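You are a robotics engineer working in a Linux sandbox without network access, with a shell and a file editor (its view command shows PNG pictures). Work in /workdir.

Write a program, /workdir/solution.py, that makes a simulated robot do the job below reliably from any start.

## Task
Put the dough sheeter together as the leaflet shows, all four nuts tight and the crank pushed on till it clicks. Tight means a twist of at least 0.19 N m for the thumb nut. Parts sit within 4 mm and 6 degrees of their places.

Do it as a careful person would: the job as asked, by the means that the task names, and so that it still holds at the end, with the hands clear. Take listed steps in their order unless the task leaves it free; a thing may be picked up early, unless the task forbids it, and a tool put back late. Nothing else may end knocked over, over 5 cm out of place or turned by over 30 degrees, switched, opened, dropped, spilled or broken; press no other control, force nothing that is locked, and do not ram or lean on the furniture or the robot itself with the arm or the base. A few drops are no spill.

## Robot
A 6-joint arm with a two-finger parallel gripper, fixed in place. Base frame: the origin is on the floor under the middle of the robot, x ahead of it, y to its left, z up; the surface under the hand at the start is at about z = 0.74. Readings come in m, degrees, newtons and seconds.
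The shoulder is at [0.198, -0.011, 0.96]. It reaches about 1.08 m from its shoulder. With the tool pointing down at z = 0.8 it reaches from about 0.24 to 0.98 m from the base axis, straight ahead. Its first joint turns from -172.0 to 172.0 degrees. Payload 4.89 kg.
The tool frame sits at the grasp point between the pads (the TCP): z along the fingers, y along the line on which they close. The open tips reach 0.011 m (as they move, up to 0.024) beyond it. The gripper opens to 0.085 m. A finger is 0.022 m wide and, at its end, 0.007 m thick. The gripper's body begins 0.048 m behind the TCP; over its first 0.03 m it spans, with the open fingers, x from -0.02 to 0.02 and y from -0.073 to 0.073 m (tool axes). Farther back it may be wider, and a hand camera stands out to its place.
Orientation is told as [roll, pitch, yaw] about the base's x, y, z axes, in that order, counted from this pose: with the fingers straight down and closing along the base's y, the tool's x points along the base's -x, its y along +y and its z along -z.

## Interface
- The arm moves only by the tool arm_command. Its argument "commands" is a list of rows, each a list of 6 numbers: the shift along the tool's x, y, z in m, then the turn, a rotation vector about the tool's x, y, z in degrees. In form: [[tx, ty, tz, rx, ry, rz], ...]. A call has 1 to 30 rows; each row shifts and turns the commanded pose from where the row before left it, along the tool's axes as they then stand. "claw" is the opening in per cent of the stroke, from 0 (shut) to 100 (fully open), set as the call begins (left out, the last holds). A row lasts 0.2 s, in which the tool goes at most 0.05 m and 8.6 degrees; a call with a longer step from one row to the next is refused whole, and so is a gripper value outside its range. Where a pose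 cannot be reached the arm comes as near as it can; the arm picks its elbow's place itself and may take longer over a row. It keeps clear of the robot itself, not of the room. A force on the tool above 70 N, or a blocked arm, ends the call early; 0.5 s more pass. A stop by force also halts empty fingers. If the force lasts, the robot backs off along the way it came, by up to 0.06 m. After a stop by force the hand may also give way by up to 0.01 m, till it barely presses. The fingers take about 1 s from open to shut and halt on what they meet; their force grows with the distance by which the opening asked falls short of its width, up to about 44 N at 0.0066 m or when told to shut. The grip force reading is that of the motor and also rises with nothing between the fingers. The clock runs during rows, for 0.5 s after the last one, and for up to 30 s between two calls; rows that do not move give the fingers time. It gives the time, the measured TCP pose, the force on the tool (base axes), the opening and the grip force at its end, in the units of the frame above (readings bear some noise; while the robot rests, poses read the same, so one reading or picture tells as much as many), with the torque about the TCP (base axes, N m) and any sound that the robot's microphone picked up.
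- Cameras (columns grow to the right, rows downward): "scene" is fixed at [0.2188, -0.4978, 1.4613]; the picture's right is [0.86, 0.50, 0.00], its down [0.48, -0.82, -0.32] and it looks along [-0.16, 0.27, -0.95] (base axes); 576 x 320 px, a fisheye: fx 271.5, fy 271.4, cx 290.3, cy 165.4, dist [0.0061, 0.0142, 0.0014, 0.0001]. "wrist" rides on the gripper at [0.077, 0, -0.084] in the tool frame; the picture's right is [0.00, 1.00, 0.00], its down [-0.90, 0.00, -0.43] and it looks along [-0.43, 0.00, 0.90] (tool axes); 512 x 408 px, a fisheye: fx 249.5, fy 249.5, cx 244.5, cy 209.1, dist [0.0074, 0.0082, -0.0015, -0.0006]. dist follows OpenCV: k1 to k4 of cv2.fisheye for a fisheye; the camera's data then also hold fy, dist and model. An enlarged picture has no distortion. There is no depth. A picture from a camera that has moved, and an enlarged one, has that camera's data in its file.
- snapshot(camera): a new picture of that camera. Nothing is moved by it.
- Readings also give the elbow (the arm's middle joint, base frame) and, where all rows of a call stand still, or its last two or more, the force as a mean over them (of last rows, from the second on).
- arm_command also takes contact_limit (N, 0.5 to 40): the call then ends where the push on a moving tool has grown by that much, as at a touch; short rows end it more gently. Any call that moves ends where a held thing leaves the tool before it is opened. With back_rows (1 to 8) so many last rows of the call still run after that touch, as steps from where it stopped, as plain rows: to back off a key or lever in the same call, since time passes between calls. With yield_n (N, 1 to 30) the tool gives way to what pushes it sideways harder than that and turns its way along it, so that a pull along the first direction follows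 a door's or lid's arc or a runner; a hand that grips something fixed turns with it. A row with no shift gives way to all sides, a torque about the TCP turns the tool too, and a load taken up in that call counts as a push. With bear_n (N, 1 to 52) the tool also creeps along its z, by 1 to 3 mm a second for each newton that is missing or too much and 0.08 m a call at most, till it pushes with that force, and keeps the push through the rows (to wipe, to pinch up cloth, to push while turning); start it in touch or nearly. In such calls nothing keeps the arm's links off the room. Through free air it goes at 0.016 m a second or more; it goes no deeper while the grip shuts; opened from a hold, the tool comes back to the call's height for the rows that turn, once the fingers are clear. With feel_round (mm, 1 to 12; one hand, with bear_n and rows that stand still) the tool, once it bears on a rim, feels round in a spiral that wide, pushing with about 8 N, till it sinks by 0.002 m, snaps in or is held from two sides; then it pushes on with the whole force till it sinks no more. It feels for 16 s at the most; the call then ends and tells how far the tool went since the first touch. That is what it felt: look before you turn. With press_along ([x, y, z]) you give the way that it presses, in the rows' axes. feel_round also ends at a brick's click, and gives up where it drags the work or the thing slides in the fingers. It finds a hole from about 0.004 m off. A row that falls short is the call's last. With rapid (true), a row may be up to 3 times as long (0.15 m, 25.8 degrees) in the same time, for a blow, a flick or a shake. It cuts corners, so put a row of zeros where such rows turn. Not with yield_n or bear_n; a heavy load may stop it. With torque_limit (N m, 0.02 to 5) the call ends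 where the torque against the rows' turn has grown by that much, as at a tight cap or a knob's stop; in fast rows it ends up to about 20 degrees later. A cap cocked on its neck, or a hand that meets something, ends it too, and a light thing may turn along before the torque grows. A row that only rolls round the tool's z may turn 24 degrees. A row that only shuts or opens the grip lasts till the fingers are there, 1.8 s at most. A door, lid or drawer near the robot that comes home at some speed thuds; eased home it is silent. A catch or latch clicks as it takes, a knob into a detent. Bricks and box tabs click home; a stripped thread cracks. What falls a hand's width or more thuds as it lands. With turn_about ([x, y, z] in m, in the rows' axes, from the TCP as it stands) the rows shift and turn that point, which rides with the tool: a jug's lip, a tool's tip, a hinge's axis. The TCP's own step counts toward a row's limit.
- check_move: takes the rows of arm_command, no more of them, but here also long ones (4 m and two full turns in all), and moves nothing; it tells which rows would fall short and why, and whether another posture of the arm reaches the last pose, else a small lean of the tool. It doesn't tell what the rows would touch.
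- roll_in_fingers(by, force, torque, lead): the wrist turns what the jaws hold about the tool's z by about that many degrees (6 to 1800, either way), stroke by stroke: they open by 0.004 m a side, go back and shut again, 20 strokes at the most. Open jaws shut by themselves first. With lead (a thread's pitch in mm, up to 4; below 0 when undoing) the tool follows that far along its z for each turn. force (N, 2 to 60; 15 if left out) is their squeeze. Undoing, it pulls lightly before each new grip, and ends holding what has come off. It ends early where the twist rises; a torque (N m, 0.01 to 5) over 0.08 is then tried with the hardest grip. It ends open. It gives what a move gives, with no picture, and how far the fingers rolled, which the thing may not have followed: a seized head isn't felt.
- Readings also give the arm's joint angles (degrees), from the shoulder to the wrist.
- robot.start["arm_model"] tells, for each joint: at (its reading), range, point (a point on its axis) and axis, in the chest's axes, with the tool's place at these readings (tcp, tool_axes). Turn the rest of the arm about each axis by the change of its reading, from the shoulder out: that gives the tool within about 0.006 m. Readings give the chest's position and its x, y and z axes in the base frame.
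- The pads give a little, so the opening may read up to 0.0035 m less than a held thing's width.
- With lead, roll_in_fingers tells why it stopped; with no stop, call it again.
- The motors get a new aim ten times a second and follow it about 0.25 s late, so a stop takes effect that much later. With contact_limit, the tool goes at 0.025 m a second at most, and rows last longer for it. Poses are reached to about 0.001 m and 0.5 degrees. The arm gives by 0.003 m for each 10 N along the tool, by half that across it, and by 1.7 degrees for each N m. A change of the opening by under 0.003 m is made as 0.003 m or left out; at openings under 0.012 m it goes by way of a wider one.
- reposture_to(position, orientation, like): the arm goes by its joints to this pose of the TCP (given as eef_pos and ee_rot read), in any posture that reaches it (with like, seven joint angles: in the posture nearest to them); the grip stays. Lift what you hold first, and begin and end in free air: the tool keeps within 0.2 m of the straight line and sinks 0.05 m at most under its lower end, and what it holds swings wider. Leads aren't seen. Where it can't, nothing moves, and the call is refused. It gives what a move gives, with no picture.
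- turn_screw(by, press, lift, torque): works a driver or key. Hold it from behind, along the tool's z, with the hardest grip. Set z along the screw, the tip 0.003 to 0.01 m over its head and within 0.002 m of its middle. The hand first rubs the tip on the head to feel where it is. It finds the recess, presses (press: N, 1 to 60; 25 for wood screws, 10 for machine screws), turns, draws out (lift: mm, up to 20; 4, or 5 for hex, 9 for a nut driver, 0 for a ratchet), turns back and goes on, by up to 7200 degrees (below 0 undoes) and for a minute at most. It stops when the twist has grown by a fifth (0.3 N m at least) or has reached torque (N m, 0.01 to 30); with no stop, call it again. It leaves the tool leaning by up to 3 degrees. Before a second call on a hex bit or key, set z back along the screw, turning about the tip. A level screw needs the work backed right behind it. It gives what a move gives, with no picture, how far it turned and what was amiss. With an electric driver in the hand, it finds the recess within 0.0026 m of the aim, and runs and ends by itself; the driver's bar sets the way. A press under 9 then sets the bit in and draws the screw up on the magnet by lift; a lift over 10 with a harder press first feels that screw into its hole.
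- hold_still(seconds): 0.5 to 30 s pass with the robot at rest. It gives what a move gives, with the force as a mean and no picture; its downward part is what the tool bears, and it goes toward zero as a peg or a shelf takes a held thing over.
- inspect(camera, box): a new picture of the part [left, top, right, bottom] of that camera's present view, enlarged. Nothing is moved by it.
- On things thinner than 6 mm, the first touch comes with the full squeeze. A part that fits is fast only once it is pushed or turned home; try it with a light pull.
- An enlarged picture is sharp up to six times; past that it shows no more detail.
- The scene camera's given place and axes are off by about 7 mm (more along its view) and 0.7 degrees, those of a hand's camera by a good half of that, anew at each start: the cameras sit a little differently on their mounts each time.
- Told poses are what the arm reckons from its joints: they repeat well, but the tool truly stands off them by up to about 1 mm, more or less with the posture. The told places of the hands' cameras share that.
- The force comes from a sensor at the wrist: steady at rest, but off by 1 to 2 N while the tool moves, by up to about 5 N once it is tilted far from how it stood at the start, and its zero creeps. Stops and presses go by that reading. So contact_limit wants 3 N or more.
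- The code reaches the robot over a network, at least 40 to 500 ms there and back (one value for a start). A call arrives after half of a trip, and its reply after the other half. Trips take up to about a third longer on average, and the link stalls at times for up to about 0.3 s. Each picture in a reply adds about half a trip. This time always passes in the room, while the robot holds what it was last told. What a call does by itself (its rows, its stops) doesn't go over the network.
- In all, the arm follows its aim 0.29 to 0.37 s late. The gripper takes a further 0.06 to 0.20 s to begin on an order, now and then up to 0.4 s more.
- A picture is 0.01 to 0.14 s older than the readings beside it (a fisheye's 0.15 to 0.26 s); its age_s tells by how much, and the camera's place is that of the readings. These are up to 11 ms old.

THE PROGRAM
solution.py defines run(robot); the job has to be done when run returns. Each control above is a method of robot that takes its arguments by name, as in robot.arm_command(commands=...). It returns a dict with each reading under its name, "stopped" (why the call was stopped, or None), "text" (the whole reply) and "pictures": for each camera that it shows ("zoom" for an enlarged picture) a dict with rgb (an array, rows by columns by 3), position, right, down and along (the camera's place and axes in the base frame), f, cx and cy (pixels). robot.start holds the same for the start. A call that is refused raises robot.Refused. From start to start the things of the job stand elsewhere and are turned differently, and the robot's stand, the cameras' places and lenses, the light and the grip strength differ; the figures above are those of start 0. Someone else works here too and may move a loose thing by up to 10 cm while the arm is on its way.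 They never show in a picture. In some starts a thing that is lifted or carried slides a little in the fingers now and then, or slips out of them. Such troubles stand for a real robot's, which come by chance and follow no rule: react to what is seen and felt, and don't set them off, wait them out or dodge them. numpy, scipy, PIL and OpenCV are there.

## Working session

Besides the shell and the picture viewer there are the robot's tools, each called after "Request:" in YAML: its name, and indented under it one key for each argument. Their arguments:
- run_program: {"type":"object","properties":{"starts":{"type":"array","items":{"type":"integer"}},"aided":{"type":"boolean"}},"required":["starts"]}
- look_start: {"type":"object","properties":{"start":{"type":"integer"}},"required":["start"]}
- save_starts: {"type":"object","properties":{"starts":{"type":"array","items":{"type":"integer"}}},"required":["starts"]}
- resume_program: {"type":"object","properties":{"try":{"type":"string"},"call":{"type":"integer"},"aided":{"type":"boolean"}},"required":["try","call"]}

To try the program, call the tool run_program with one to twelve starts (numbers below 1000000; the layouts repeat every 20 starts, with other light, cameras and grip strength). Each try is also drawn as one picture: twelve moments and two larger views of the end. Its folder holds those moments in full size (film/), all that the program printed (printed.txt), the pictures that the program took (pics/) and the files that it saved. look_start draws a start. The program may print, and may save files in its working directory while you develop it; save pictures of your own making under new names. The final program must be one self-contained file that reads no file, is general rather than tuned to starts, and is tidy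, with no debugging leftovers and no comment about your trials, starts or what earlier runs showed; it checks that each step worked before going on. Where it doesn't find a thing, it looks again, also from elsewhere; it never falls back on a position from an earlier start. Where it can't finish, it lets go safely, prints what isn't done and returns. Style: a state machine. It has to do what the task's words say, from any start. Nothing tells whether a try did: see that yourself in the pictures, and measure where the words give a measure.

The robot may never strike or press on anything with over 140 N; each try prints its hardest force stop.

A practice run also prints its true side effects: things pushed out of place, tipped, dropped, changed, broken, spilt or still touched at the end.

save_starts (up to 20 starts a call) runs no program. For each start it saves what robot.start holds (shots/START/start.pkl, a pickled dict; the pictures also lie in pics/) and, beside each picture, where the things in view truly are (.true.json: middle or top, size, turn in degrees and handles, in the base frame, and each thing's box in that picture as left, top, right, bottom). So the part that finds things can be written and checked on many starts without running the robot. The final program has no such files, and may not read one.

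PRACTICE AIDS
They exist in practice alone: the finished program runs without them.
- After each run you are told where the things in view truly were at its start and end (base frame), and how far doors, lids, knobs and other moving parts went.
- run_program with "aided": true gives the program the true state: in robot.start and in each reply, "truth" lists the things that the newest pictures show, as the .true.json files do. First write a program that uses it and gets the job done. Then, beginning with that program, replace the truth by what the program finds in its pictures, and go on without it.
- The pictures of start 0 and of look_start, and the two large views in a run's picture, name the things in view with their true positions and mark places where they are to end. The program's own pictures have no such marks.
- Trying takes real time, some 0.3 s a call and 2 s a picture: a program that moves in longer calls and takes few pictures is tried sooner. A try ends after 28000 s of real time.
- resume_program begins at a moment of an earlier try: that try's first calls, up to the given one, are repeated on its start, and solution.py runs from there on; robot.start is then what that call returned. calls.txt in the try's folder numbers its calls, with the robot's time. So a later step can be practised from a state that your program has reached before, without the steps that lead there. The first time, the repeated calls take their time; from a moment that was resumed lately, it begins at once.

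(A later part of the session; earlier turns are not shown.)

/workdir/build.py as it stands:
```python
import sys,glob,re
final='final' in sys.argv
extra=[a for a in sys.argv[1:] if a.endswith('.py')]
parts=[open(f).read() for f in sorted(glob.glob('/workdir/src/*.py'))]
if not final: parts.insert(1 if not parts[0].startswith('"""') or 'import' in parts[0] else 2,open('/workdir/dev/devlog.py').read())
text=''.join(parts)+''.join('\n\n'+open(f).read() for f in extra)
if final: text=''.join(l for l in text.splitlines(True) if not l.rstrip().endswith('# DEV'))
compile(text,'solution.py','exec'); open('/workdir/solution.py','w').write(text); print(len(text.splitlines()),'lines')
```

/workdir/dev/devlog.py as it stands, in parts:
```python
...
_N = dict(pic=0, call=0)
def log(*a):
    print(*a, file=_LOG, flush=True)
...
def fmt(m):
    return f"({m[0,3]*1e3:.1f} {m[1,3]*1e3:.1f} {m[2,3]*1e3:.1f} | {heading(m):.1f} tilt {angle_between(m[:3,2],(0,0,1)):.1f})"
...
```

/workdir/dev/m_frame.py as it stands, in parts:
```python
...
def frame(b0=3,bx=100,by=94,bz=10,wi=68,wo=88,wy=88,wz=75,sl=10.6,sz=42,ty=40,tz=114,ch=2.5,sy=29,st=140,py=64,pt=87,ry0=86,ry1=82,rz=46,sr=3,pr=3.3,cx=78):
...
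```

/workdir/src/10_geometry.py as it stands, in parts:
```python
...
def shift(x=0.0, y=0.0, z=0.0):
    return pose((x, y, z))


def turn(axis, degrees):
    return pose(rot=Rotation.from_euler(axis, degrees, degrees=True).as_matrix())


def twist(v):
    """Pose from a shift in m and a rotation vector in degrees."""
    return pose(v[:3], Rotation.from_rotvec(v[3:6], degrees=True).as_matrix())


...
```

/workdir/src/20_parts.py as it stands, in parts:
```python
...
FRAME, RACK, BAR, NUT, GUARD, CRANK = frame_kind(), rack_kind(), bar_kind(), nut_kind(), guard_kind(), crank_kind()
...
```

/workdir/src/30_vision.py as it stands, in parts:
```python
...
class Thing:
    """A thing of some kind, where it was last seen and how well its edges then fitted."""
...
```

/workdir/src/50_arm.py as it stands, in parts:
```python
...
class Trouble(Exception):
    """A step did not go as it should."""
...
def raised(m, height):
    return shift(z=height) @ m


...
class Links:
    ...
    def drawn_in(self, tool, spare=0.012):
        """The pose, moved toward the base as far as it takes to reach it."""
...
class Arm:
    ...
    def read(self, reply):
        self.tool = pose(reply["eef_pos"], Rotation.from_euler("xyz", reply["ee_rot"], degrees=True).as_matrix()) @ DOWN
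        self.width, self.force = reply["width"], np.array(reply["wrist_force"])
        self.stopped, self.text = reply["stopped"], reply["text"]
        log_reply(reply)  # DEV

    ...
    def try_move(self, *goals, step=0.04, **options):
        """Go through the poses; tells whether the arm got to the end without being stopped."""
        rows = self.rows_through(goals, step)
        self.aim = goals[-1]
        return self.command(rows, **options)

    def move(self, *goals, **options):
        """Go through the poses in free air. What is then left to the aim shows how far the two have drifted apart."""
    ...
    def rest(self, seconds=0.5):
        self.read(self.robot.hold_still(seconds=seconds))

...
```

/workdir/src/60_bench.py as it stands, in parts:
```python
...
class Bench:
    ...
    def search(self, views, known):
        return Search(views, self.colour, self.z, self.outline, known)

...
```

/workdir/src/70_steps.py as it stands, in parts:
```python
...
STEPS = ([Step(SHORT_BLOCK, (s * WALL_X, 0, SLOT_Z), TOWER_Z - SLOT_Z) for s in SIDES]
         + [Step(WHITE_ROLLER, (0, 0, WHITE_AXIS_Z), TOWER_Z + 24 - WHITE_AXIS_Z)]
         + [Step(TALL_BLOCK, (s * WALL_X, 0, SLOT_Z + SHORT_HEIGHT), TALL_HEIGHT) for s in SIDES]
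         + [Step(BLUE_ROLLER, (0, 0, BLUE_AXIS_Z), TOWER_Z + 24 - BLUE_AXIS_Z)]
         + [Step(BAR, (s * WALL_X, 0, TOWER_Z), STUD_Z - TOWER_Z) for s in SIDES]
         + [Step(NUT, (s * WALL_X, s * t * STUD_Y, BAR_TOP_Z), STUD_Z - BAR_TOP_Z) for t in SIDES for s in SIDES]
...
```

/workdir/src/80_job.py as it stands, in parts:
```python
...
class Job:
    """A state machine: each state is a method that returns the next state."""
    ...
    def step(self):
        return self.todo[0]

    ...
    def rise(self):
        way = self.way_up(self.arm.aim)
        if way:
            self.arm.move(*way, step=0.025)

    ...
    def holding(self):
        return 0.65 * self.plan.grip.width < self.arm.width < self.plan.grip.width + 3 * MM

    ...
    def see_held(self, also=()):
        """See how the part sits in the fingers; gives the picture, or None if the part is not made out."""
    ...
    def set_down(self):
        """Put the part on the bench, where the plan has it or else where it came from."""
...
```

```bash
cd /workdir && cat > dev/x5.py <<'E'
def run(robot):
    """fault harness: drops without assembly, or assembly with a wrong belief of the frame's place"""
    import random, zlib
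    rnd = random.Random(zlib.crc32(repr(robot.start["eef_pos"]).encode()))
    class Dropper(Job):
        dropped = set(); parts = []
        def choose_part(self):
            if STEPS.index(self.step) not in self.dropped:
                kept = [t for t in self.bench.loose if any(t is p for p in self.parts)]
                self.bench.loose = [t for t in self.bench.loose if not any(t is p for p in kept)]
                nxt = Job.choose_part(self); self.bench.loose += kept
                return nxt
            return Job.choose_part(self)
        def carry(self):
            i = STEPS.index(self.step)
            if i not in self.dropped:
                self.dropped.add(i)
                h = rnd.uniform(0.04, 0.13)
                log("  INJECT drop", self.step.kind.name, round(h, 3))
                self.arm.move(self.arm.links.drawn_in(raised(self.arm.aim, h)), step=0.035)
                d = rnd.uniform(0, 6.28)
                self.arm.try_move(self.arm.links.drawn_in(shift(0.008 * math.cos(d), 0.008 * math.sin(d), 0.02) @ self.arm.aim @ twist([0, 0, 0, rnd.gauss(0, 4), rnd.gauss(0, 4), 0])), step=0.035, claw=100.0)
                self.arm.rest(1.5)
                raise Trouble("the held thing left the tool")
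            self.see_held()
            log("  RECOVERED", self.step.kind.name)
            self.set_down(); self.rise()
            return self.complete
        def complete(self):
            self.todo.pop(0); self.parts.append(self.part)
            self.part, self.planner.failed = None, []
            self.setbacks = self.misses = self.states = 0
            return self.choose_part if self.todo and _N["call"] < 1000 and _N["pic"] < 260 else None
        def give_up(self):
            log("  GAVE UP", self.step.kind.name); print("gave up", self.step.kind.name)
            if self.held is not None and self.holding(): self.set_down()
            self.held = None; self.rise()
            self.setbacks = self.states = 0
            nxt = self.complete()
            if nxt: self.run(nxt)
    class Shifted(Job):
        done = set()
        def carry(self):
            i = STEPS.index(self.step)
            if i in (1, 2, 6, 8, 12, 14, 15) and i not in self.done:
                self.done.add(i); d = rnd.uniform(0, 6.28); r = rnd.uniform(0.01, 0.09)
                log("  INJECT shift", self.step.kind.name, round(r, 3), fmt(self.bench.frame.place))
                self.bench.frame = Thing(FRAME, shift(r * math.cos(d), r * math.sin(d)) @ self.bench.frame.place @ turn("z", rnd.gauss(0, 8)))
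            return Job.carry(self)
    if MODE(robot):
        job = Shifted(robot); job.todo = [STEPS[i] for i in (0, 1, 2, 3, 4, 5, 6, 7, 8, 12, 13, 14, 15)]
    else:
        globals()["MOST_SETBACKS"] = 4
        job = Dropper(robot); job.todo = [STEPS[i] for i in (0, 3, 6, 8, 12, 14, 15, 2, 5, 4, 9, 13)]
    job.run()
def MODE(robot):
    p = robot.start["eef_pos"]
    return any(abs(p[0] - x) < 0.001 and abs(p[1] - y) < 0.001 for x, y in ((0.4559, -0.1116), (0.56, 0.0268), (0.1601, -0.435)))
E
python3 build.py dev/x5.py
```

```text
2089 lines
```

Request:
run_program:
  starts: [32,15,0,1,7,9,10,17]

```text
start 32: the program ran to its end; ended at 574 s after 269 calls; force stops 0; side effects: none; picture: runs/027_start32/film.png
truly, at the start (base frame, m): sheeter frame middle [0.383, -0.435, 0.811], turned -135.0 degrees; short bearing block middle [0.339, -0.248, 0.752], turned -156.0 degrees; tall bearing block middle [0.521, -0.36, 0.763], turned -50.0 degrees; clamp bar middle [0.6, -0.383, 0.751], turned -2.0 degrees; short bearing block middle [0.117, -0.528, 0.752], turned 100.0 degrees; tall bearing block middle [0.201, -0.401, 0.763], turned -32.0 degrees; clamp bar middle [0.201, -0.49, 0.751], turned -153.0 degrees; white roller middle [0.55, -0.094, 0.771], turned -35.0 degrees; blue roller middle [0.478, -0.051, 0.771], turned -35.0 degrees; green dough table middle [0.692, -0.192, 0.753], turned -38.0 degrees; white dough table middle [0.243, -0.694, 0.753], turned -79.0 degrees; thumb nut middle [0.578, -0.228, 0.749], turned 19.0 degrees; thumb nut middle [0.479, -0.258, 0.749], turned 92.0 degrees; thumb nut middle [0.404, -0.605, 0.749], turned 74.0 degrees; thumb nut middle [0.07, -0.695, 0.749], turned -124.0 degrees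; sheeter crank middle [0.276, -0.301, 0.751], turned -41.0 degrees
truly, at the end (base frame, m): sheeter frame middle [0.383, -0.435, 0.811], turned -135.0 degrees; short bearing block middle [0.438, -0.38, 0.797], turned -135.0 degrees; tall bearing block middle [0.521, -0.36, 0.763], turned -50.0 degrees; clamp bar middle [0.6, -0.383, 0.751], turned -2.0 degrees; short bearing block middle [0.328, -0.49, 0.797], turned -135.0 degrees; tall bearing block middle [0.201, -0.401, 0.763], turned -32.0 degrees; clamp bar middle [0.201, -0.49, 0.751], turned -153.0 degrees; white roller middle [0.547, -0.094, 0.771], turned -35.0 degrees; blue roller middle [0.476, -0.05, 0.771], turned -35.0 degrees; green dough table middle [0.692, -0.192, 0.753], turned -38.0 degrees; white dough table middle [0.243, -0.694, 0.753], turned -79.0 degrees; finger guard middle [-0.011, -0.522, 0.756], turned -128.0 degrees; thumb nut middle [0.578, -0.228, 0.749], turned 19.0 degrees; thumb nut middle [0.479, -0.258, 0.749], turned 92.0 degrees; sheeter crank middle [0.276, -0.301, 0.751], turned -41.0 degrees; roller rest middle [0.512, -0.072, 0.757], turned -125.0 degrees
Setback: the arm was stopped: stopped in row 11: the force on the tool changed by as much as was asked; the commanded pose now lies on the row's line, as far along as the tool got
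Setback: the frame was not found again
Setback: the arm was stopped: stopped in row 11: the force on the tool changed by as much as was asked; the commanded pose now lies on the row's line, as far along as the tool got
Setback: the frame was not found again
Setback: the arm was stopped: stopped in row 11: the force on the tool changed by as much as was asked; the commanded pose now lies on the row's line, as far along as the tool got
Setback: the frame was not found again
Setback: the arm was stopped: stopped in row 11: the force on the tool changed by as much as was asked; the commanded pose now lies on the row's line, as far along as the tool got
Setback: the frame was not found again
Setback: the arm was stopped: stopped in row 11: the force on the tool changed by as much as was asked; the commanded pose now lies on the row's line, as far along as the tool got
Not done: white roller, tall block, tall block, blue roller, clamp bar, clamp bar, thumb nut, white dough table, green dough table, finger guard, crank

start 15: the program ran to its end; ended at 645 s after 333 calls; force stops 0; side effects: none; picture: runs/027_start15/film.png
truly, at the start (base frame, m): sheeter frame middle [0.638, -0.406, 0.811], turned 45.0 degrees; short bearing block middle [0.509, -0.302, 0.752], turned 106.0 degrees; tall bearing block middle [0.328, -0.43, 0.763], turned -75.0 degrees; clamp bar middle [0.421, -0.283, 0.751], turned -140.0 degrees; short bearing block middle [0.312, -0.523, 0.752], turned -128.0 degrees; tall bearing block middle [0.467, -0.456, 0.763], turned -131.0 degrees; clamp bar middle [0.515, -0.677, 0.751], turned -180.0 degrees; white roller middle [0.742, -0.159, 0.771], turned -48.0 degrees; blue roller middle [0.681, -0.102, 0.771], turned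 -48.0 degrees; green dough table middle [0.782, -0.255, 0.753], turned 43.0 degrees; white dough table middle [0.405, -0.812, 0.753], turned -62.0 degrees; finger guard middle [0.21, -0.614, 0.756], turned 26.0 degrees; thumb nut middle [0.889, -0.349, 0.749], turned -34.0 degrees; thumb nut middle [0.551, -0.237, 0.749], turned -101.0 degrees; thumb nut middle [0.494, -0.539, 0.749], turned -118.0 degrees; thumb nut middle [0.413, -0.602, 0.749], turned -70.0 degrees
truly, at the end (base frame, m): sheeter frame middle [0.638, -0.406, 0.811], turned 45.0 degrees; short bearing block middle [0.582, -0.462, 0.797], turned 45.0 degrees; tall bearing block middle [0.328, -0.43, 0.763], turned -75.0 degrees; clamp bar middle [0.421, -0.283, 0.751], turned -140.0 degrees; short bearing block middle [0.693, -0.351, 0.797], turned -135.0 degrees; tall bearing block middle [0.467, -0.456, 0.763], turned -131.0 degrees; clamp bar middle [0.515, -0.677, 0.751], turned -180.0 degrees; white roller middle [0.74, -0.16, 0.771], turned -48.0 degrees; blue roller middle [0.68, -0.101, 0.771], turned -48.0 degrees; green dough table middle [0.782, -0.255, 0.753], turned 43.0 degrees; white dough table middle [0.405, -0.812, 0.753], turned -62.0 degrees; finger guard middle [0.21, -0.614, 0.756], turned 26.0 degrees; thumb nut middle [0.889, -0.349, 0.749], turned -34.0 degrees; thumb nut middle [0.551, -0.237, 0.749], turned -101.0 degrees; thumb nut middle [0.494, -0.539, 0.749], turned -118.0 degrees; thumb nut middle [0.413, -0.602, 0.749], turned -70.0 degrees
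Setback: the frame was not found again
Setback: the frame was not found again
Setback: the frame was not found again
Setback: the frame was not found again
Setback: the frame was not found again
Setback: the frame was not found again
Setback: the frame was not found again
Setback: the frame was not found again
Setback: the frame was not found again
Not done: white roller, tall block, tall block, blue roller, clamp bar, clamp bar, thumb nut, white dough table, green dough table, finger guard, crank

start 0: the program ran to its end; ended at 616 s after 295 calls; force stops 0; side effects: none; picture: runs/027_start0/film.png
truly, at the start (base frame, m): sheeter frame middle [0.435, -0.435, 0.811], turned -135.0 degrees; short bearing block middle [0.428, -0.219, 0.752], turned -39.0 degrees; tall bearing block middle [0.493, -0.039, 0.763], turned -130.0 degrees; clamp bar middle [0.74, -0.402, 0.751], turned 49.0 degrees; short bearing block middle [0.24, -0.409, 0.752], turned -55.0 degrees; tall bearing block middle [0.291, -0.813, 0.763], turned 27.0 degrees; clamp bar middle [0.375, -0.247, 0.751], turned 63.0 degrees; white roller middle [0.59, -0.154, 0.771], turned -49.0 degrees; blue roller middle [0.53, -0.095, 0.771], turned -49.0 degrees; green dough table middle [0.671, -0.22, 0.753], turned 39.0 degrees; white dough table middle [0.278, -0.607, 0.753], turned -141.0 degrees; finger guard middle [0.072, -0.566, 0.756], turned 55.0 degrees; thumb nut middle [0.581, -0.326, 0.749], turned -2.0 degrees; thumb nut middle [0.693, -0.34, 0.749], turned -17.0 degrees; thumb nut middle [0.518, -0.555, 0.749], turned -140.0 degrees; thumb nut middle [0.263, -0.471, 0.749], turned 44.0 degrees
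truly, at the end (base frame, m): sheeter frame middle [0.435, -0.435, 0.811], turned -135.0 degrees; short bearing block middle [0.49, -0.38, 0.797], turned 45.0 degrees; tall bearing block middle [0.493, -0.039, 0.763], turned -130.0 degrees; clamp bar middle [0.74, -0.402, 0.751], turned 49.0 degrees; short bearing block middle [0.38, -0.49, 0.797], turned 45.0 degrees; tall bearing block middle [0.291, -0.813, 0.763], turned 27.0 degrees; clamp bar middle [0.375, -0.247, 0.751], turned 63.0 degrees; white roller middle [0.591, -0.154, 0.771], turned -49.0 degrees; blue roller middle [0.53, -0.095, 0.771], turned -49.0 degrees; green dough table middle [0.671, -0.22, 0.753], turned 39.0 degrees; white dough table middle [0.278, -0.607, 0.753], turned -141.0 degrees; finger guard middle [0.072, -0.566, 0.756], turned 55.0 degrees; thumb nut middle [0.581, -0.326, 0.749], turned -2.0 degrees; thumb nut middle [0.693, -0.34, 0.749], turned -17.0 degrees; thumb nut middle [0.518, -0.555, 0.749], turned -140.0 degrees; thumb nut middle [0.263, -0.471, 0.749], turned 44.0 degrees
Setback: the arm was stopped: stopped in row 11: the force on the tool changed by as much as was asked; the commanded pose now lies on the row's line, as far along as the tool got
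Setback: the frame was not found again
Setback: the arm was stopped: stopped in row 11: the force on the tool changed by as much as was asked; the commanded pose now lies on the row's line, as far along as the tool got
Setback: the frame was not found again
Setback: the arm was stopped: stopped in row 11: the force on the tool changed by as much as was asked; the commanded pose now lies on the row's line, as far along as the tool got
Setback: the frame was not found again
Setback: the arm was stopped: stopped in row 11: the force on the tool changed by as much as was asked; the commanded pose now lies on the row's line, as far along as the tool got
Setback: the frame was not found again
Setback: the arm was stopped: stopped in row 11: the force on the tool changed by as much as was asked; the commanded pose now lies on the row's line, as far along as the tool got
Not done: white roller, tall block, tall block, blue roller, clamp bar, clamp bar, thumb nut, white dough table, green dough table, finger guard, crank

start 1: the program ran to its end; ended at 1768 s after 958 calls; force stops 0; side effects: sh tall0 on the floor; sh crank on the floor; sh roller blue was dropped, not set down; sh tall0 was dropped, not set down; sh crank was dropped, not set down; picture: runs/027_start1/film.png
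truly, at the start (base frame, m): sheeter frame middle [0.442, -0.438, 0.811], turned -130.0 degrees; short bearing block middle [0.432, -0.249, 0.752], turned 114.0 degrees; tall bearing block middle [0.185, -0.376, 0.763], turned 80.0 degrees; clamp bar middle [0.517, -0.294, 0.751], turned -122.0 degrees; short bearing block middle [0.136, -0.479, 0.752], turned -35.0 degrees; tall bearing block middle [0.302, -0.569, 0.763], turned -179.0 degrees; clamp bar middle [0.24, -0.733, 0.751], turned 96.0 degrees; white roller middle [0.624, -0.133, 0.771], turned -15.0 degrees; blue roller middle [0.541, -0.117, 0.771], turned -15.0 degrees; green dough table middle [0.775, -0.366, 0.753], turned -76.0 degrees; white dough table middle [0.165, -0.636, 0.753], turned -131.0 degrees; finger guard middle [0.03, -0.574, 0.756], turned -136.0 degrees; thumb nut middle [0.392, -0.601, 0.749], turned 75.0 degrees; thumb nut middle [0.63, -0.297, 0.749], turned -64.0 degrees; thumb nut middle [0.624, -0.471, 0.749], turned 102.0 degrees; thumb nut middle [0.251, -0.489, 0.749], turned 141.0 degrees
truly, at the end (base frame, m): sheeter frame middle [0.442, -0.438, 0.811], turned -130.0 degrees; short bearing block middle [0.425, -0.245, 0.752], turned 121.0 degrees; tall bearing block middle [0.152, 0.676, 0.014], turned -155.0 degrees; clamp bar middle [0.517, -0.297, 0.748], turned 109.0 degrees; short bearing block middle [0.136, -0.479, 0.752], turned -35.0 degrees; tall bearing block middle [0.256, -0.562, 0.754], turned 110.0 degrees; clamp bar middle [0.24, -0.733, 0.751], turned 96.0 degrees; white roller middle [0.623, -0.132, 0.771], turned -14.0 degrees; blue roller middle [0.54, -0.118, 0.771], turned -15.0 degrees; green dough table middle [0.775, -0.366, 0.753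], turned -76.0 degrees; white dough table middle [0.189, -0.625, 0.769], turned -127.0 degrees; finger guard middle [0.033, -0.575, 0.756], turned -138.0 degrees; thumb nut middle [0.392, -0.601, 0.749], turned 75.0 degrees; thumb nut middle [0.63, -0.297, 0.749], turned -64.0 degrees; thumb nut middle [0.628, -0.467, 0.749], turned 120.0 degrees; thumb nut middle [0.251, -0.489, 0.749], turned 141.0 degrees
Setback: the held thing left the tool
Setback: the held thing left the tool
Setback: there is no room to grip the tall block
Setback: there is no room to grip the tall block
Setback: there is no room to grip the tall block
Setback: there is no room to grip the tall block
gave up tall block
Setback: the held thing left the tool
Setback: there is no room to grip the clamp bar
Setback: there is no room to grip the clamp bar
Setback: there is no room to grip the clamp bar
Setback: there is no room to grip the clamp bar
gave up clamp bar
Setback: the held thing left the tool
Setback: the held thing left the tool
Setback: the held thing left the tool
Setback: the held thing left the tool
Setback: the crank was not found
Setback: the crank was not found
Setback: the crank was not found
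Setback: the crank was not found
gave up crank
Setback: the held thing left the tool
Setback: the held thing left the tool
Setback: the held thing left the tool
Setback: the tall block was not found
Setback: the tall block was not found
Setback: the tall block was not found
Setback: the tall block was not found
gave up tall block

start 7: the program ran to its end; ended at 2068 s after 917 calls; force stops 0; side effects: none; picture: runs/027_start7/film.png
truly, at the start (base frame, m): sheeter frame middle [0.449, -0.462, 0.811], turned -134.0 degrees; short bearing block middle [0.781, -0.389, 0.752], turned 100.0 degrees; tall bearing block middle [0.58, -0.383, 0.763], turned -67.0 degrees; clamp bar middle [0.388, -0.299, 0.751], turned 178.0 degrees; short bearing block middle [0.456, -0.667, 0.752], turned -123.0 degrees; tall bearing block middle [0.282, -0.558, 0.763], turned -27.0 degrees; clamp bar middle [0.335, -0.619, 0.751], turned 142.0 degrees; white roller middle [0.589, -0.198, 0.771], turned -47.0 degrees; blue roller middle [0.527, -0.141, 0.771], turned -47.0 degrees; green dough table middle [0.687, -0.285, 0.753], turned 46.0 degrees; white dough table middle [0.166, -0.764, 0.753], turned -116.0 degrees; finger guard middle [0.049, -0.667, 0.756], turned 43.0 degrees; thumb nut middle [0.696, -0.448, 0.749], turned -42.0 degrees; thumb nut middle [0.797, -0.331, 0.749], turned 147.0 degrees; thumb nut middle [0.289, -0.685, 0.749], turned -12.0 degrees; thumb nut middle [0.344, -0.744, 0.749], turned 34.0 degrees
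truly, at the end (base frame, m): sheeter frame middle [0.449, -0.462, 0.811], turned -134.0 degrees; short bearing block middle [0.782, -0.389, 0.752], turned 97.0 degrees; tall bearing block middle [0.596, -0.411, 0.763], turned -57.0 degrees; clamp bar middle [0.388, -0.302, 0.751], turned 178.0 degrees; short bearing block middle [0.199, -0.535, 0.752], turned 151.0 degrees; tall bearing block middle [0.698, -0.061, 0.763], turned -180.0 degrees; clamp bar middle [0.335, -0.619, 0.751], turned 142.0 degrees; white roller middle [0.591, -0.202, 0.771], turned -47.0 degrees; blue roller middle [0.528, -0.145, 0.771], turned 134.0 degrees; green dough table middle [0.721, -0.256, 0.762], turned 59.0 degrees; white dough table middle [0.183, -0.721, 0.753], turned -133.0 degrees; finger guard middle [0.052, -0.669, 0.756], turned 38.0 degrees; thumb nut middle [0.729, -0.34, 0.749], turned -2.0 degrees; thumb nut middle [0.797, -0.331, 0.749], turned 147.0 degrees; thumb nut middle [0.275, -0.586, 0.749], turned 115.0 degrees; thumb nut middle [0.344, -0.744, 0.749], turned 34.0 degrees
Setback: the held thing left the tool
Setback: the arm was stopped: stopped in row 8: the held thing left the tool; the commanded pose is now the measured one
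Setback: the held thing left the tool
Setback: the held thing left the tool
Setback: the held thing left the tool
Setback: the held thing left the tool
Setback: the arm was stopped: stopped in row 4: the held thing left the tool; the commanded pose is now the measured one
Setback: the arm was stopped: stopped in row 5: the held thing left the tool; the commanded pose is now the measured one
Setback: the held thing left the tool
Setback: the held thing left the tool
Setback: the held thing left the tool
Setback: the held thing left the tool
Setback: the held thing left the tool
Setback: there is no room to grip the thumb nut
Setback: the held thing left the tool

start 9: the program ran to its end; ended at 2332 s after 1077 calls; force stops 0; side effects: none; picture: runs/027_start9/film.png
truly, at the start (base frame, m): sheeter frame middle [0.47, -0.47, 0.811], turned -135.0 degrees; short bearing block middle [0.682, -0.444, 0.752], turned -85.0 degrees; tall bearing block middle [0.278, -0.498, 0.763], turned -28.0 degrees; clamp bar middle [0.569, -0.337, 0.751], turned -108.0 degrees; short bearing block middle [0.446, -0.669, 0.752], turned 139.0 degrees; tall bearing block middle [0.444, -0.298, 0.763], turned -129.0 degrees; clamp bar middle [0.381, -0.618, 0.751], turned -138.0 degrees; white roller middle [0.662, -0.139, 0.771], turned -28.0 degrees; blue roller middle [0.585, -0.105, 0.771], turned -28.0 degrees; green dough table middle [0.725, -0.276, 0.753], turned 43.0 degrees; white dough table middle [0.205, -0.793, 0.753], turned -131.0 degrees; finger guard middle [0.164, -0.583, 0.756], turned -25.0 degrees; thumb nut middle [0.562, -0.558, 0.749], turned -137.0 degrees; thumb nut middle [0.769, -0.438, 0.749], turned -163.0 degrees; thumb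 nut middle [0.352, -0.681, 0.749], turned -137.0 degrees; thumb nut middle [0.634, -0.503, 0.749], turned 48.0 degrees
truly, at the end (base frame, m): sheeter frame middle [0.47, -0.47, 0.811], turned -135.0 degrees; short bearing block middle [0.069, -0.646, 0.752], turned 60.0 degrees; tall bearing block middle [0.184, -0.601, 0.767], turned -81.0 degrees; clamp bar middle [0.584, -0.307, 0.751], turned -137.0 degrees; short bearing block middle [0.446, -0.669, 0.752], turned 139.0 degrees; tall bearing block middle [0.345, -0.376, 0.754], turned 173.0 degrees; clamp bar middle [0.381, -0.618, 0.751], turned -138.0 degrees; white roller middle [0.664, -0.14, 0.771], turned -28.0 degrees; blue roller middle [0.585, -0.107, 0.771], turned -28.0 degrees; green dough table middle [0.725, -0.276, 0.753], turned 43.0 degrees; white dough table middle [0.221, -0.776, 0.753], turned -126.0 degrees; finger guard middle [0.138, -0.6, 0.756], turned -47.0 degrees; thumb nut middle [0.294, -0.518, 0.749], turned 157.0 degrees; thumb nut middle [0.769, -0.438, 0.749], turned -163.0 degrees; thumb nut middle [0.352, -0.681, 0.749], turned -137.0 degrees; thumb nut middle [0.369, -0.32, 0.749], turned -54.0 degrees
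Setback: the held thing left the tool
Setback: the arm fell short of a pose
Setback: the held thing left the tool
Setback: the tall block was not found
Setback: the tall block was not found
Setback: the tall block was not found
Setback: the tall block was not found
gave up tall block
Setback: the held thing left the tool
Setback: the held thing left the tool
Setback: the held thing left the tool
Setback: the held thing left the tool
Setback: the held thing left the tool
Setback: the held thing left the tool
Setback: the held thing left the tool
Setback: the held thing left the tool
Setback: there is no room to grip the tall block
Setback: there is no room to grip the tall block
Setback: there is no room to grip the tall block
Setback: there is no room to grip the tall block
gave up tall block
Setback: the held thing left the tool

start 10: the program ran to its end; ended at 1666 s after 849 calls; force stops 0; side effects: none; picture: runs/027_start10/film.png
truly, at the start (base frame, m): sheeter frame middle [0.518, -0.399, 0.811], turned -135.0 degrees; short bearing block middle [0.688, -0.477, 0.752], turned -160.0 degrees; tall bearing block middle [0.539, -0.216, 0.763], turned 155.0 degrees; clamp bar middle [0.711, -0.22, 0.751], turned -76.0 degrees; short bearing block middle [0.311, -0.308, 0.752], turned -23.0 degrees; tall bearing block middle [0.322, -0.391, 0.763], turned 146.0 degrees; clamp bar middle [0.502, -0.628, 0.751], turned 39.0 degrees; white roller middle [0.679, -0.124, 0.771], turned -44.0 degrees; blue roller middle [0.614, -0.071, 0.771], turned -44.0 degrees; green dough table middle [0.864, -0.178, 0.753], turned 120.0 degrees; white dough table middle [0.197, -0.57, 0.753], turned 149.0 degrees; finger guard middle [0.363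, -0.698, 0.756], turned 166.0 degrees; thumb nut middle [0.653, -0.303, 0.749], turned -73.0 degrees; thumb nut middle [0.735, -0.422, 0.749], turned -89.0 degrees; thumb nut middle [0.54, -0.562, 0.749], turned -4.0 degrees; thumb nut middle [0.432, -0.593, 0.749], turned 75.0 degrees
truly, at the end (base frame, m): sheeter frame middle [0.518, -0.399, 0.811], turned -135.0 degrees; short bearing block middle [0.623, -0.532, 0.752], turned -152.0 degrees; tall bearing block middle [0.503, -0.201, 0.754], turned 135.0 degrees; clamp bar middle [0.708, -0.218, 0.751], turned -91.0 degrees; short bearing block middle [0.311, -0.308, 0.752], turned -23.0 degrees; tall bearing block middle [0.461, -0.555, 0.754], turned 162.0 degrees; clamp bar middle [0.503, -0.63, 0.751], turned 39.0 degrees; white roller middle [0.68, -0.125, 0.771], turned -46.0 degrees; blue roller middle [0.619, -0.068, 0.771], turned -46.0 degrees; green dough table middle [0.844, -0.137, 0.753], turned 132.0 degrees; white dough table middle [0.236, -0.578, 0.753], turned 143.0 degrees; finger guard middle [0.365, -0.694, 0.756], turned 164.0 degrees; thumb nut middle [0.419, -0.524, 0.749], turned -83.0 degrees; thumb nut middle [0.735, -0.422, 0.749], turned -89.0 degrees; thumb nut middle [0.54, -0.562, 0.749], turned -4.0 degrees; thumb nut middle [0.582, -0.629, 0.749], turned 44.0 degrees
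Setback: the held thing left the tool
Setback: the held thing left the tool
Setback: there is no room to grip the tall block
Setback: there is no room to grip the tall block
Setback: there is no room to grip the tall block
Setback: there is no room to grip the tall block
gave up tall block
Setback: the held thing left the tool
Setback: the held thing left the tool
Setback: the held thing left the tool
Setback: the held thing left the tool
Setback: the held thing left the tool
Setback: the arm was stopped: stopped in row 15: the force on the tool changed by as much as was asked; the commanded pose now lies on the row's line, as far along as the tool got
Setback: the held thing left the tool
Setback: the held thing left the tool
Setback: the held thing left the tool
Setback: there is no room to grip the tall block
Setback: there is no room to grip the tall block
Setback: there is no room to grip the tall block
Setback: there is no room to grip the tall block
gave up tall block
Setback: the held thing left the tool
Setback: the held thing left the tool

start 17: the program ran to its end; ended at 2071 s after 1033 calls; force stops 0; side effects: sh crank on the floor; sh guard was dropped, not set down; sh crank was dropped, not set down; sh table out was dropped, not set down; sh short0 was dropped, not set down; sh roller blue was dropped, not set down; picture: runs/027_start17/film.png
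truly, at the start (base frame, m): sheeter frame middle [0.588, -0.49, 0.811], turned -148.0 degrees; short bearing block middle [0.632, -0.319, 0.752], turned -54.0 degrees; tall bearing block middle [0.754, -0.437, 0.763], turned -33.0 degrees; clamp bar middle [0.543, -0.249, 0.751], turned -72.0 degrees; short bearing block middle [0.573, -0.711, 0.752], turned -95.0 degrees; tall bearing block middle [0.403, -0.583, 0.763], turned -105.0 degrees; clamp bar middle [0.473, -0.648, 0.751], turned -160.0 degrees; white roller middle [0.789, -0.158, 0.771], turned -29.0 degrees; blue roller middle [0.711, -0.124, 0.771], turned -29.0 degrees; green dough table middle [0.944, -0.287, 0.753], turned -75.0 degrees; white dough table middle [0.255, -0.763, 0.753], turned 44.0 degrees; finger guard middle [0.159, -0.695, 0.756], turned -147.0 degrees; thumb nut middle [0.805, -0.399, 0.749], turned 99.0 degrees; thumb nut middle [0.753, -0.321, 0.749], turned 81.0 degrees; thumb nut middle [0.639, -0.652, 0.749], turned 45.0 degrees; thumb nut middle [0.376, -0.795, 0.749], turned 164.0 degrees
truly, at the end (base frame, m): sheeter frame middle [0.588, -0.49, 0.811], turned -148.0 degrees; short bearing block middle [0.688, -0.291, 0.752], turned -30.0 degrees; tall bearing block middle [0.68, -0.379, 0.763], turned -36.0 degrees; clamp bar middle [0.537, -0.316, 0.751], turned -120.0 degrees; short bearing block middle [0.573, -0.711, 0.752], turned -95.0 degrees; tall bearing block middle [0.43, -0.454, 0.754], turned -161.0 degrees; clamp bar middle [0.473, -0.648, 0.751], turned -160.0 degrees; white roller middle [0.789, -0.158, 0.771], turned -28.0 degrees; blue roller middle [0.711, -0.124, 0.771], turned -28.0 degrees; green dough table middle [0.944, -0.287, 0.753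], turned -75.0 degrees; white dough table middle [0.306, -0.696, 0.753], turned 20.0 degrees; finger guard middle [0.16, -0.7, 0.756], turned -146.0 degrees; thumb nut middle [0.809, -0.184, 0.752], turned -80.0 degrees; thumb nut middle [0.753, -0.321, 0.749], turned 81.0 degrees; thumb nut middle [0.639, -0.652, 0.749], turned 45.0 degrees; thumb nut middle [0.376, -0.795, 0.749], turned 164.0 degrees
Setback: the held thing left the tool
Setback: the held thing left the tool
Setback: the held thing left the tool
Setback: the held thing left the tool
Setback: there is no room to grip the thumb nut
Setback: there is no room to grip the thumb nut
Setback: there is no room to grip the thumb nut
Setback: there is no room to grip the thumb nut
gave up thumb nut
Setback: the held thing left the tool
Setback: the held thing left the tool
Setback: the held thing left the tool
Setback: the crank was not found
Setback: the crank was not found
Setback: the crank was not found
Setback: the crank was not found
gave up crank
Setback: there is no room to grip the white roller
Setback: there is no room to grip the white roller
Setback: there is no room to grip the white roller
Setback: there is no room to grip the white roller
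Setback: there is no room to grip the white roller
gave up white roller
Setback: the held thing left the tool
Setback: the held thing left the tool
Setback: there is no room to grip the tall block
Setback: there is no room to grip the tall block
Setback: there is no room to grip the tall block
Setback: there is no room to grip the tall block
gave up tall block
```

```bash
cd /workdir; for s in 1 7 9 10 17; do echo "=== $s"; python3 - <<E
import re
out=[];L=open('runs/027_start$s/log.txt').read().split('\n')
for i,l in enumerate(L):
    m=re.match(r'== (\w+) (.*?) ?call (\d+)',l)
    if m: call=m[3]
    if 'INJECT' in l: out.append('\n'+l[14:].strip()+'@'+call+':')
    if 'identify' in l and L[i+1].startswith('    '):
        m=re.search(r'(\d\.\d+) \S+ \((\S+) (\S+) (\S+) .* tilt (\S+)\)',L[i+1]); out.append(f'id({m[1]},t{float(m[5]):.0f})')
    if 'turnover' in l: out.append('T'+('-' if 'False' in l else '+'))
    if 'TROUBLE' in l and 'TROUBLE the held' not in l: out.append('!'+('room' if 'no room' in l else 'nf' if 'not found' in l else 'slip' if 'left the' in l else 'contact' if 'force on' in l else l[10:30]))
    if 'RECOVERED' in l: out.append('OK')
    if 'GAVE UP' in l: out.append('FAIL')
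for l in ' '.join(out).split('\n'):
    if l.strip(): print(l[:230])
E
done
```

```text
=== 1
short block 0.05@48: id(0.64,t0) OK 
tall block 0.084@100: id(0.62,t90) !room id(0.60,t90) !room id(0.65,t90) !room id(0.60,t90) !room FAIL 
clamp bar 0.122@194: id(0.75,t126) T- T- T- T- T- T- !room id(0.82,t127) T- T- T- T- T- T- !room id(0.73,t126) T- T- T- T- T- T- !room id(0.82,t128) T- T- T- T- T- T- !room FAIL 
thumb nut 0.077@288: id(0.59,t1) OK 
white dough table 0.086@340: id(0.64,t11) OK 
finger guard 0.045@392: id(0.72,t1) OK 
crank 0.125@444: id(0.18,t86) id(0.18,t112) !nf id(0.18,t62) !nf id(0.19,t129) id(0.20,t125) id(0.16,t38) !nf !nf FAIL 
white roller 0.075@741: id(0.72,t2) OK 
blue roller 0.128@792: id(0.70,t1) OK 
tall block 0.13@842: !nf !nf !nf !nf FAIL
=== 7
short block 0.084@48: id(0.61,t89) T- T- T+ id(0.63,t1) OK !slip id(0.74,t1) OK 
tall block 0.096@160: id(0.66,t0) OK 
clamp bar 0.062@212: id(0.60,t0) OK 
thumb nut 0.068@264: id(0.54,t1) OK 
white dough table 0.094@316: id(0.65,t0) OK 
finger guard 0.066@368: !slip id(0.63,t1) !slip id(0.63,t1) OK 
crank 0.052@449: id(0.52,t1) OK 
white roller 0.109@501: id(0.65,t19) OK 
blue roller 0.051@552: id(0.63,t3) OK 
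tall block 0.09@603: id(0.65,t89) T- T- T+ id(0.69,t0) OK 
thumb nut 0.052@683: id(0.47,t4) T+ id(0.47,t4) T+ id(0.46,t7) T+ id(0.47,t179) T- T- T- T- T- T- !room id(0.50,t7) T+ id(0.46,t4) T+ OK 
green dough table 0.104@874: id(0.57,t8) OK
=== 9
short block 0.073@48: id(0.65,t179) T+ id(0.61,t90) T+ id(0.69,t90) T- T- T- T- T+ id(0.66,t90) T+ !the arm fell short o id(0.67,t90) T+ id(0.68,t0) OK 
tall block 0.118@227: id(0.63,t91) id(0.65,t91) !nf id(0.56,t90) id(0.57,t90) !nf id(0.49,t92) id(0.45,t90) !nf id(0.66,t90) id(0.67,t91) id(0.54,t92) !nf FAIL 
clamp bar 0.103@425: id(0.69,t2) OK 
thumb nut 0.076@477: id(0.57,t29) T+ id(0.52,t1) OK 
white dough table 0.042@555: id(0.69,t0) OK 
finger guard 0.045@607: id(0.67,t0) OK 
crank 0.083@659: id(0.52,t179) OK 
white roller 0.056@711: id(0.67,t1) OK 
blue roller 0.097@762: id(0.57,t6) OK 
tall block 0.061@813: id(0.65,t90) !room id(0.53,t90) !room id(0.53,t91) !room id(0.12,t150) id(0.65,t90) !room FAIL 
thumb nut 0.106@934: id(0.09,t172) id(0.51,t92) T+ id(0.48,t91) T+ id(0.60,t1) OK
=== 10
id(0.70,t1) 
short block 0.065@74: id(0.72,t0) OK 
tall block 0.074@126: id(0.66,t90) !room id(0.72,t89) !room id(0.65,t90) !room id(0.62,t91) !room FAIL 
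clamp bar 0.088@220: id(0.57,t2) OK 
thumb nut 0.048@272: id(0.50,t89) T+ id(0.56,t3) OK 
white dough table 0.068@350: id(0.61,t0) OK 
finger guard 0.125@402: id(0.53,t2) OK 
crank 0.088@453: id(0.44,t49) T+ !contact id(0.58,t47) T+ id(0.55,t0) OK 
white roller 0.042@559: id(0.61,t7) OK 
blue roller 0.106@610: id(0.60,t9) OK 
tall block 0.109@661: id(0.63,t90) !room id(0.60,t90) !room id(0.74,t90) !room id(0.64,t90) !room FAIL 
thumb nut 0.104@754: id(0.53,t1) OK 
green dough table 0.088@806: id(0.61,t0) OK
=== 17
short block 0.128@48: id(0.66,t0) T+ id(0.63,t1) OK id(0.72,t0) 
tall block 0.052@155: id(0.63,t1) OK 
clamp bar 0.09@207: id(0.70,t89) T+ id(0.66,t0) OK 
thumb nut 0.12@286: id(0.50,t90) !room id(0.53,t89) !room id(0.52,t95) !room id(0.51,t92) !room FAIL 
white dough table 0.118@380: id(0.60,t0) OK 
finger guard 0.093@432: id(0.54,t1) OK 
crank 0.122@484: id(0.11,t102) id(0.17,t52) !nf id(0.14,t98) id(0.05,t76) id(0.18,t77) !nf id(0.12,t116) id(0.08,t86) id(0.17,t51) id(0.03,t2) !nf id(0.25,t107) id(0.15,t51) !nf FAIL T- T- T- T- T- T- !room id(0.62,t11) T- T- T- T
blue roller 0.11@897: id(0.59,t2) OK 
tall block 0.046@948: id(0.54,t90) !room id(0.55,t90) !room id(0.63,t90) !room id(0.54,t90) !room FAIL
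```

```bash
cd /workdir && n=$(grep -n "INJECT shift white roller" runs/027_start15/log.txt | cut -d: -f1); grep -n "INJECT" runs/027_start15/log.txt; sed -n "$n,$((n+50))p" runs/027_start15/log.txt | grep -v "^  cmd\|^  off\|^   #" | cut -c1-150 | head -24; n=$(grep -n "INJECT shift short" runs/027_start15/log.txt | cut -d: -f1);  sed -n "$n,$((n+50))p" runs/027_start15/log.txt | grep -v "^  cmd\|^  off\|^   #" | cut -c1-150 | head -24
```

```text
194:  INJECT shift short block 0.041 (638.3 -406.2 739.7 | 45.2 tilt 0.1)
287:  INJECT shift white roller 0.075 (637.8 -406.5 739.5 | 45.0 tilt 0.1)
  INJECT shift white roller 0.075 (637.8 -406.5 739.5 | 45.0 tilt 0.1)
== align white roller call 106
  #108 picture 33
  held raw 0.64 [ 0.17  0.    0.71  0.   -0.09 -0.01]
  held 0.64 [ 0.47 -0.01  0.31  0.   -0.09 -0.01]
  #109 picture 34
  frame 0.1 [-2.31 -1.11  0.56  0.04 -0.08  1.68]
== find_sheeter white roller call 109
  #113 picture 35
  #116 picture 36
  #119 picture 37
  TROUBLE the frame was not found again
== recover white roller call 119
== find_sheeter white roller call 120
  #123 picture 38
  #126 picture 39
  #129 picture 40
  TROUBLE the frame was not found again
== recover white roller call 129
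  INJECT shift short block 0.041 (638.3 -406.2 739.7 | 45.2 tilt 0.1)
== align short block call 70
  #72 picture 23
  held raw 0.74 [-0.07  0.21  0.46 -0.19 -2.54 -0.2 ]
  held 0.74 [ 0.21  0.2   0.06 -0.19 -2.54 -0.2 ]
  #73 picture 24
  frame 0.13 [ 0.73 -1.88  0.37  0.06  0.13  0.85]
== find_sheeter short block call 73
  #77 picture 25
  #80 picture 26
  #83 picture 27
  guess sheeter 0.65 0.66 (637.9 -406.1 739.9 | 45.2 tilt 0.0)
== carry short block call 83
== align short block call 85
  #87 picture 28
  held raw 0.75 [-1.01  0.06  1.2   0.    1.95  0.19]
  held 0.75 [-0.15  0.03 -0.03  0.    1.95  0.19]
  #88 picture 29
  frame 0.6 [-0.31 -0.2  -0.38 -0.05  0.07 -0.18]
== insert short block call 89
```

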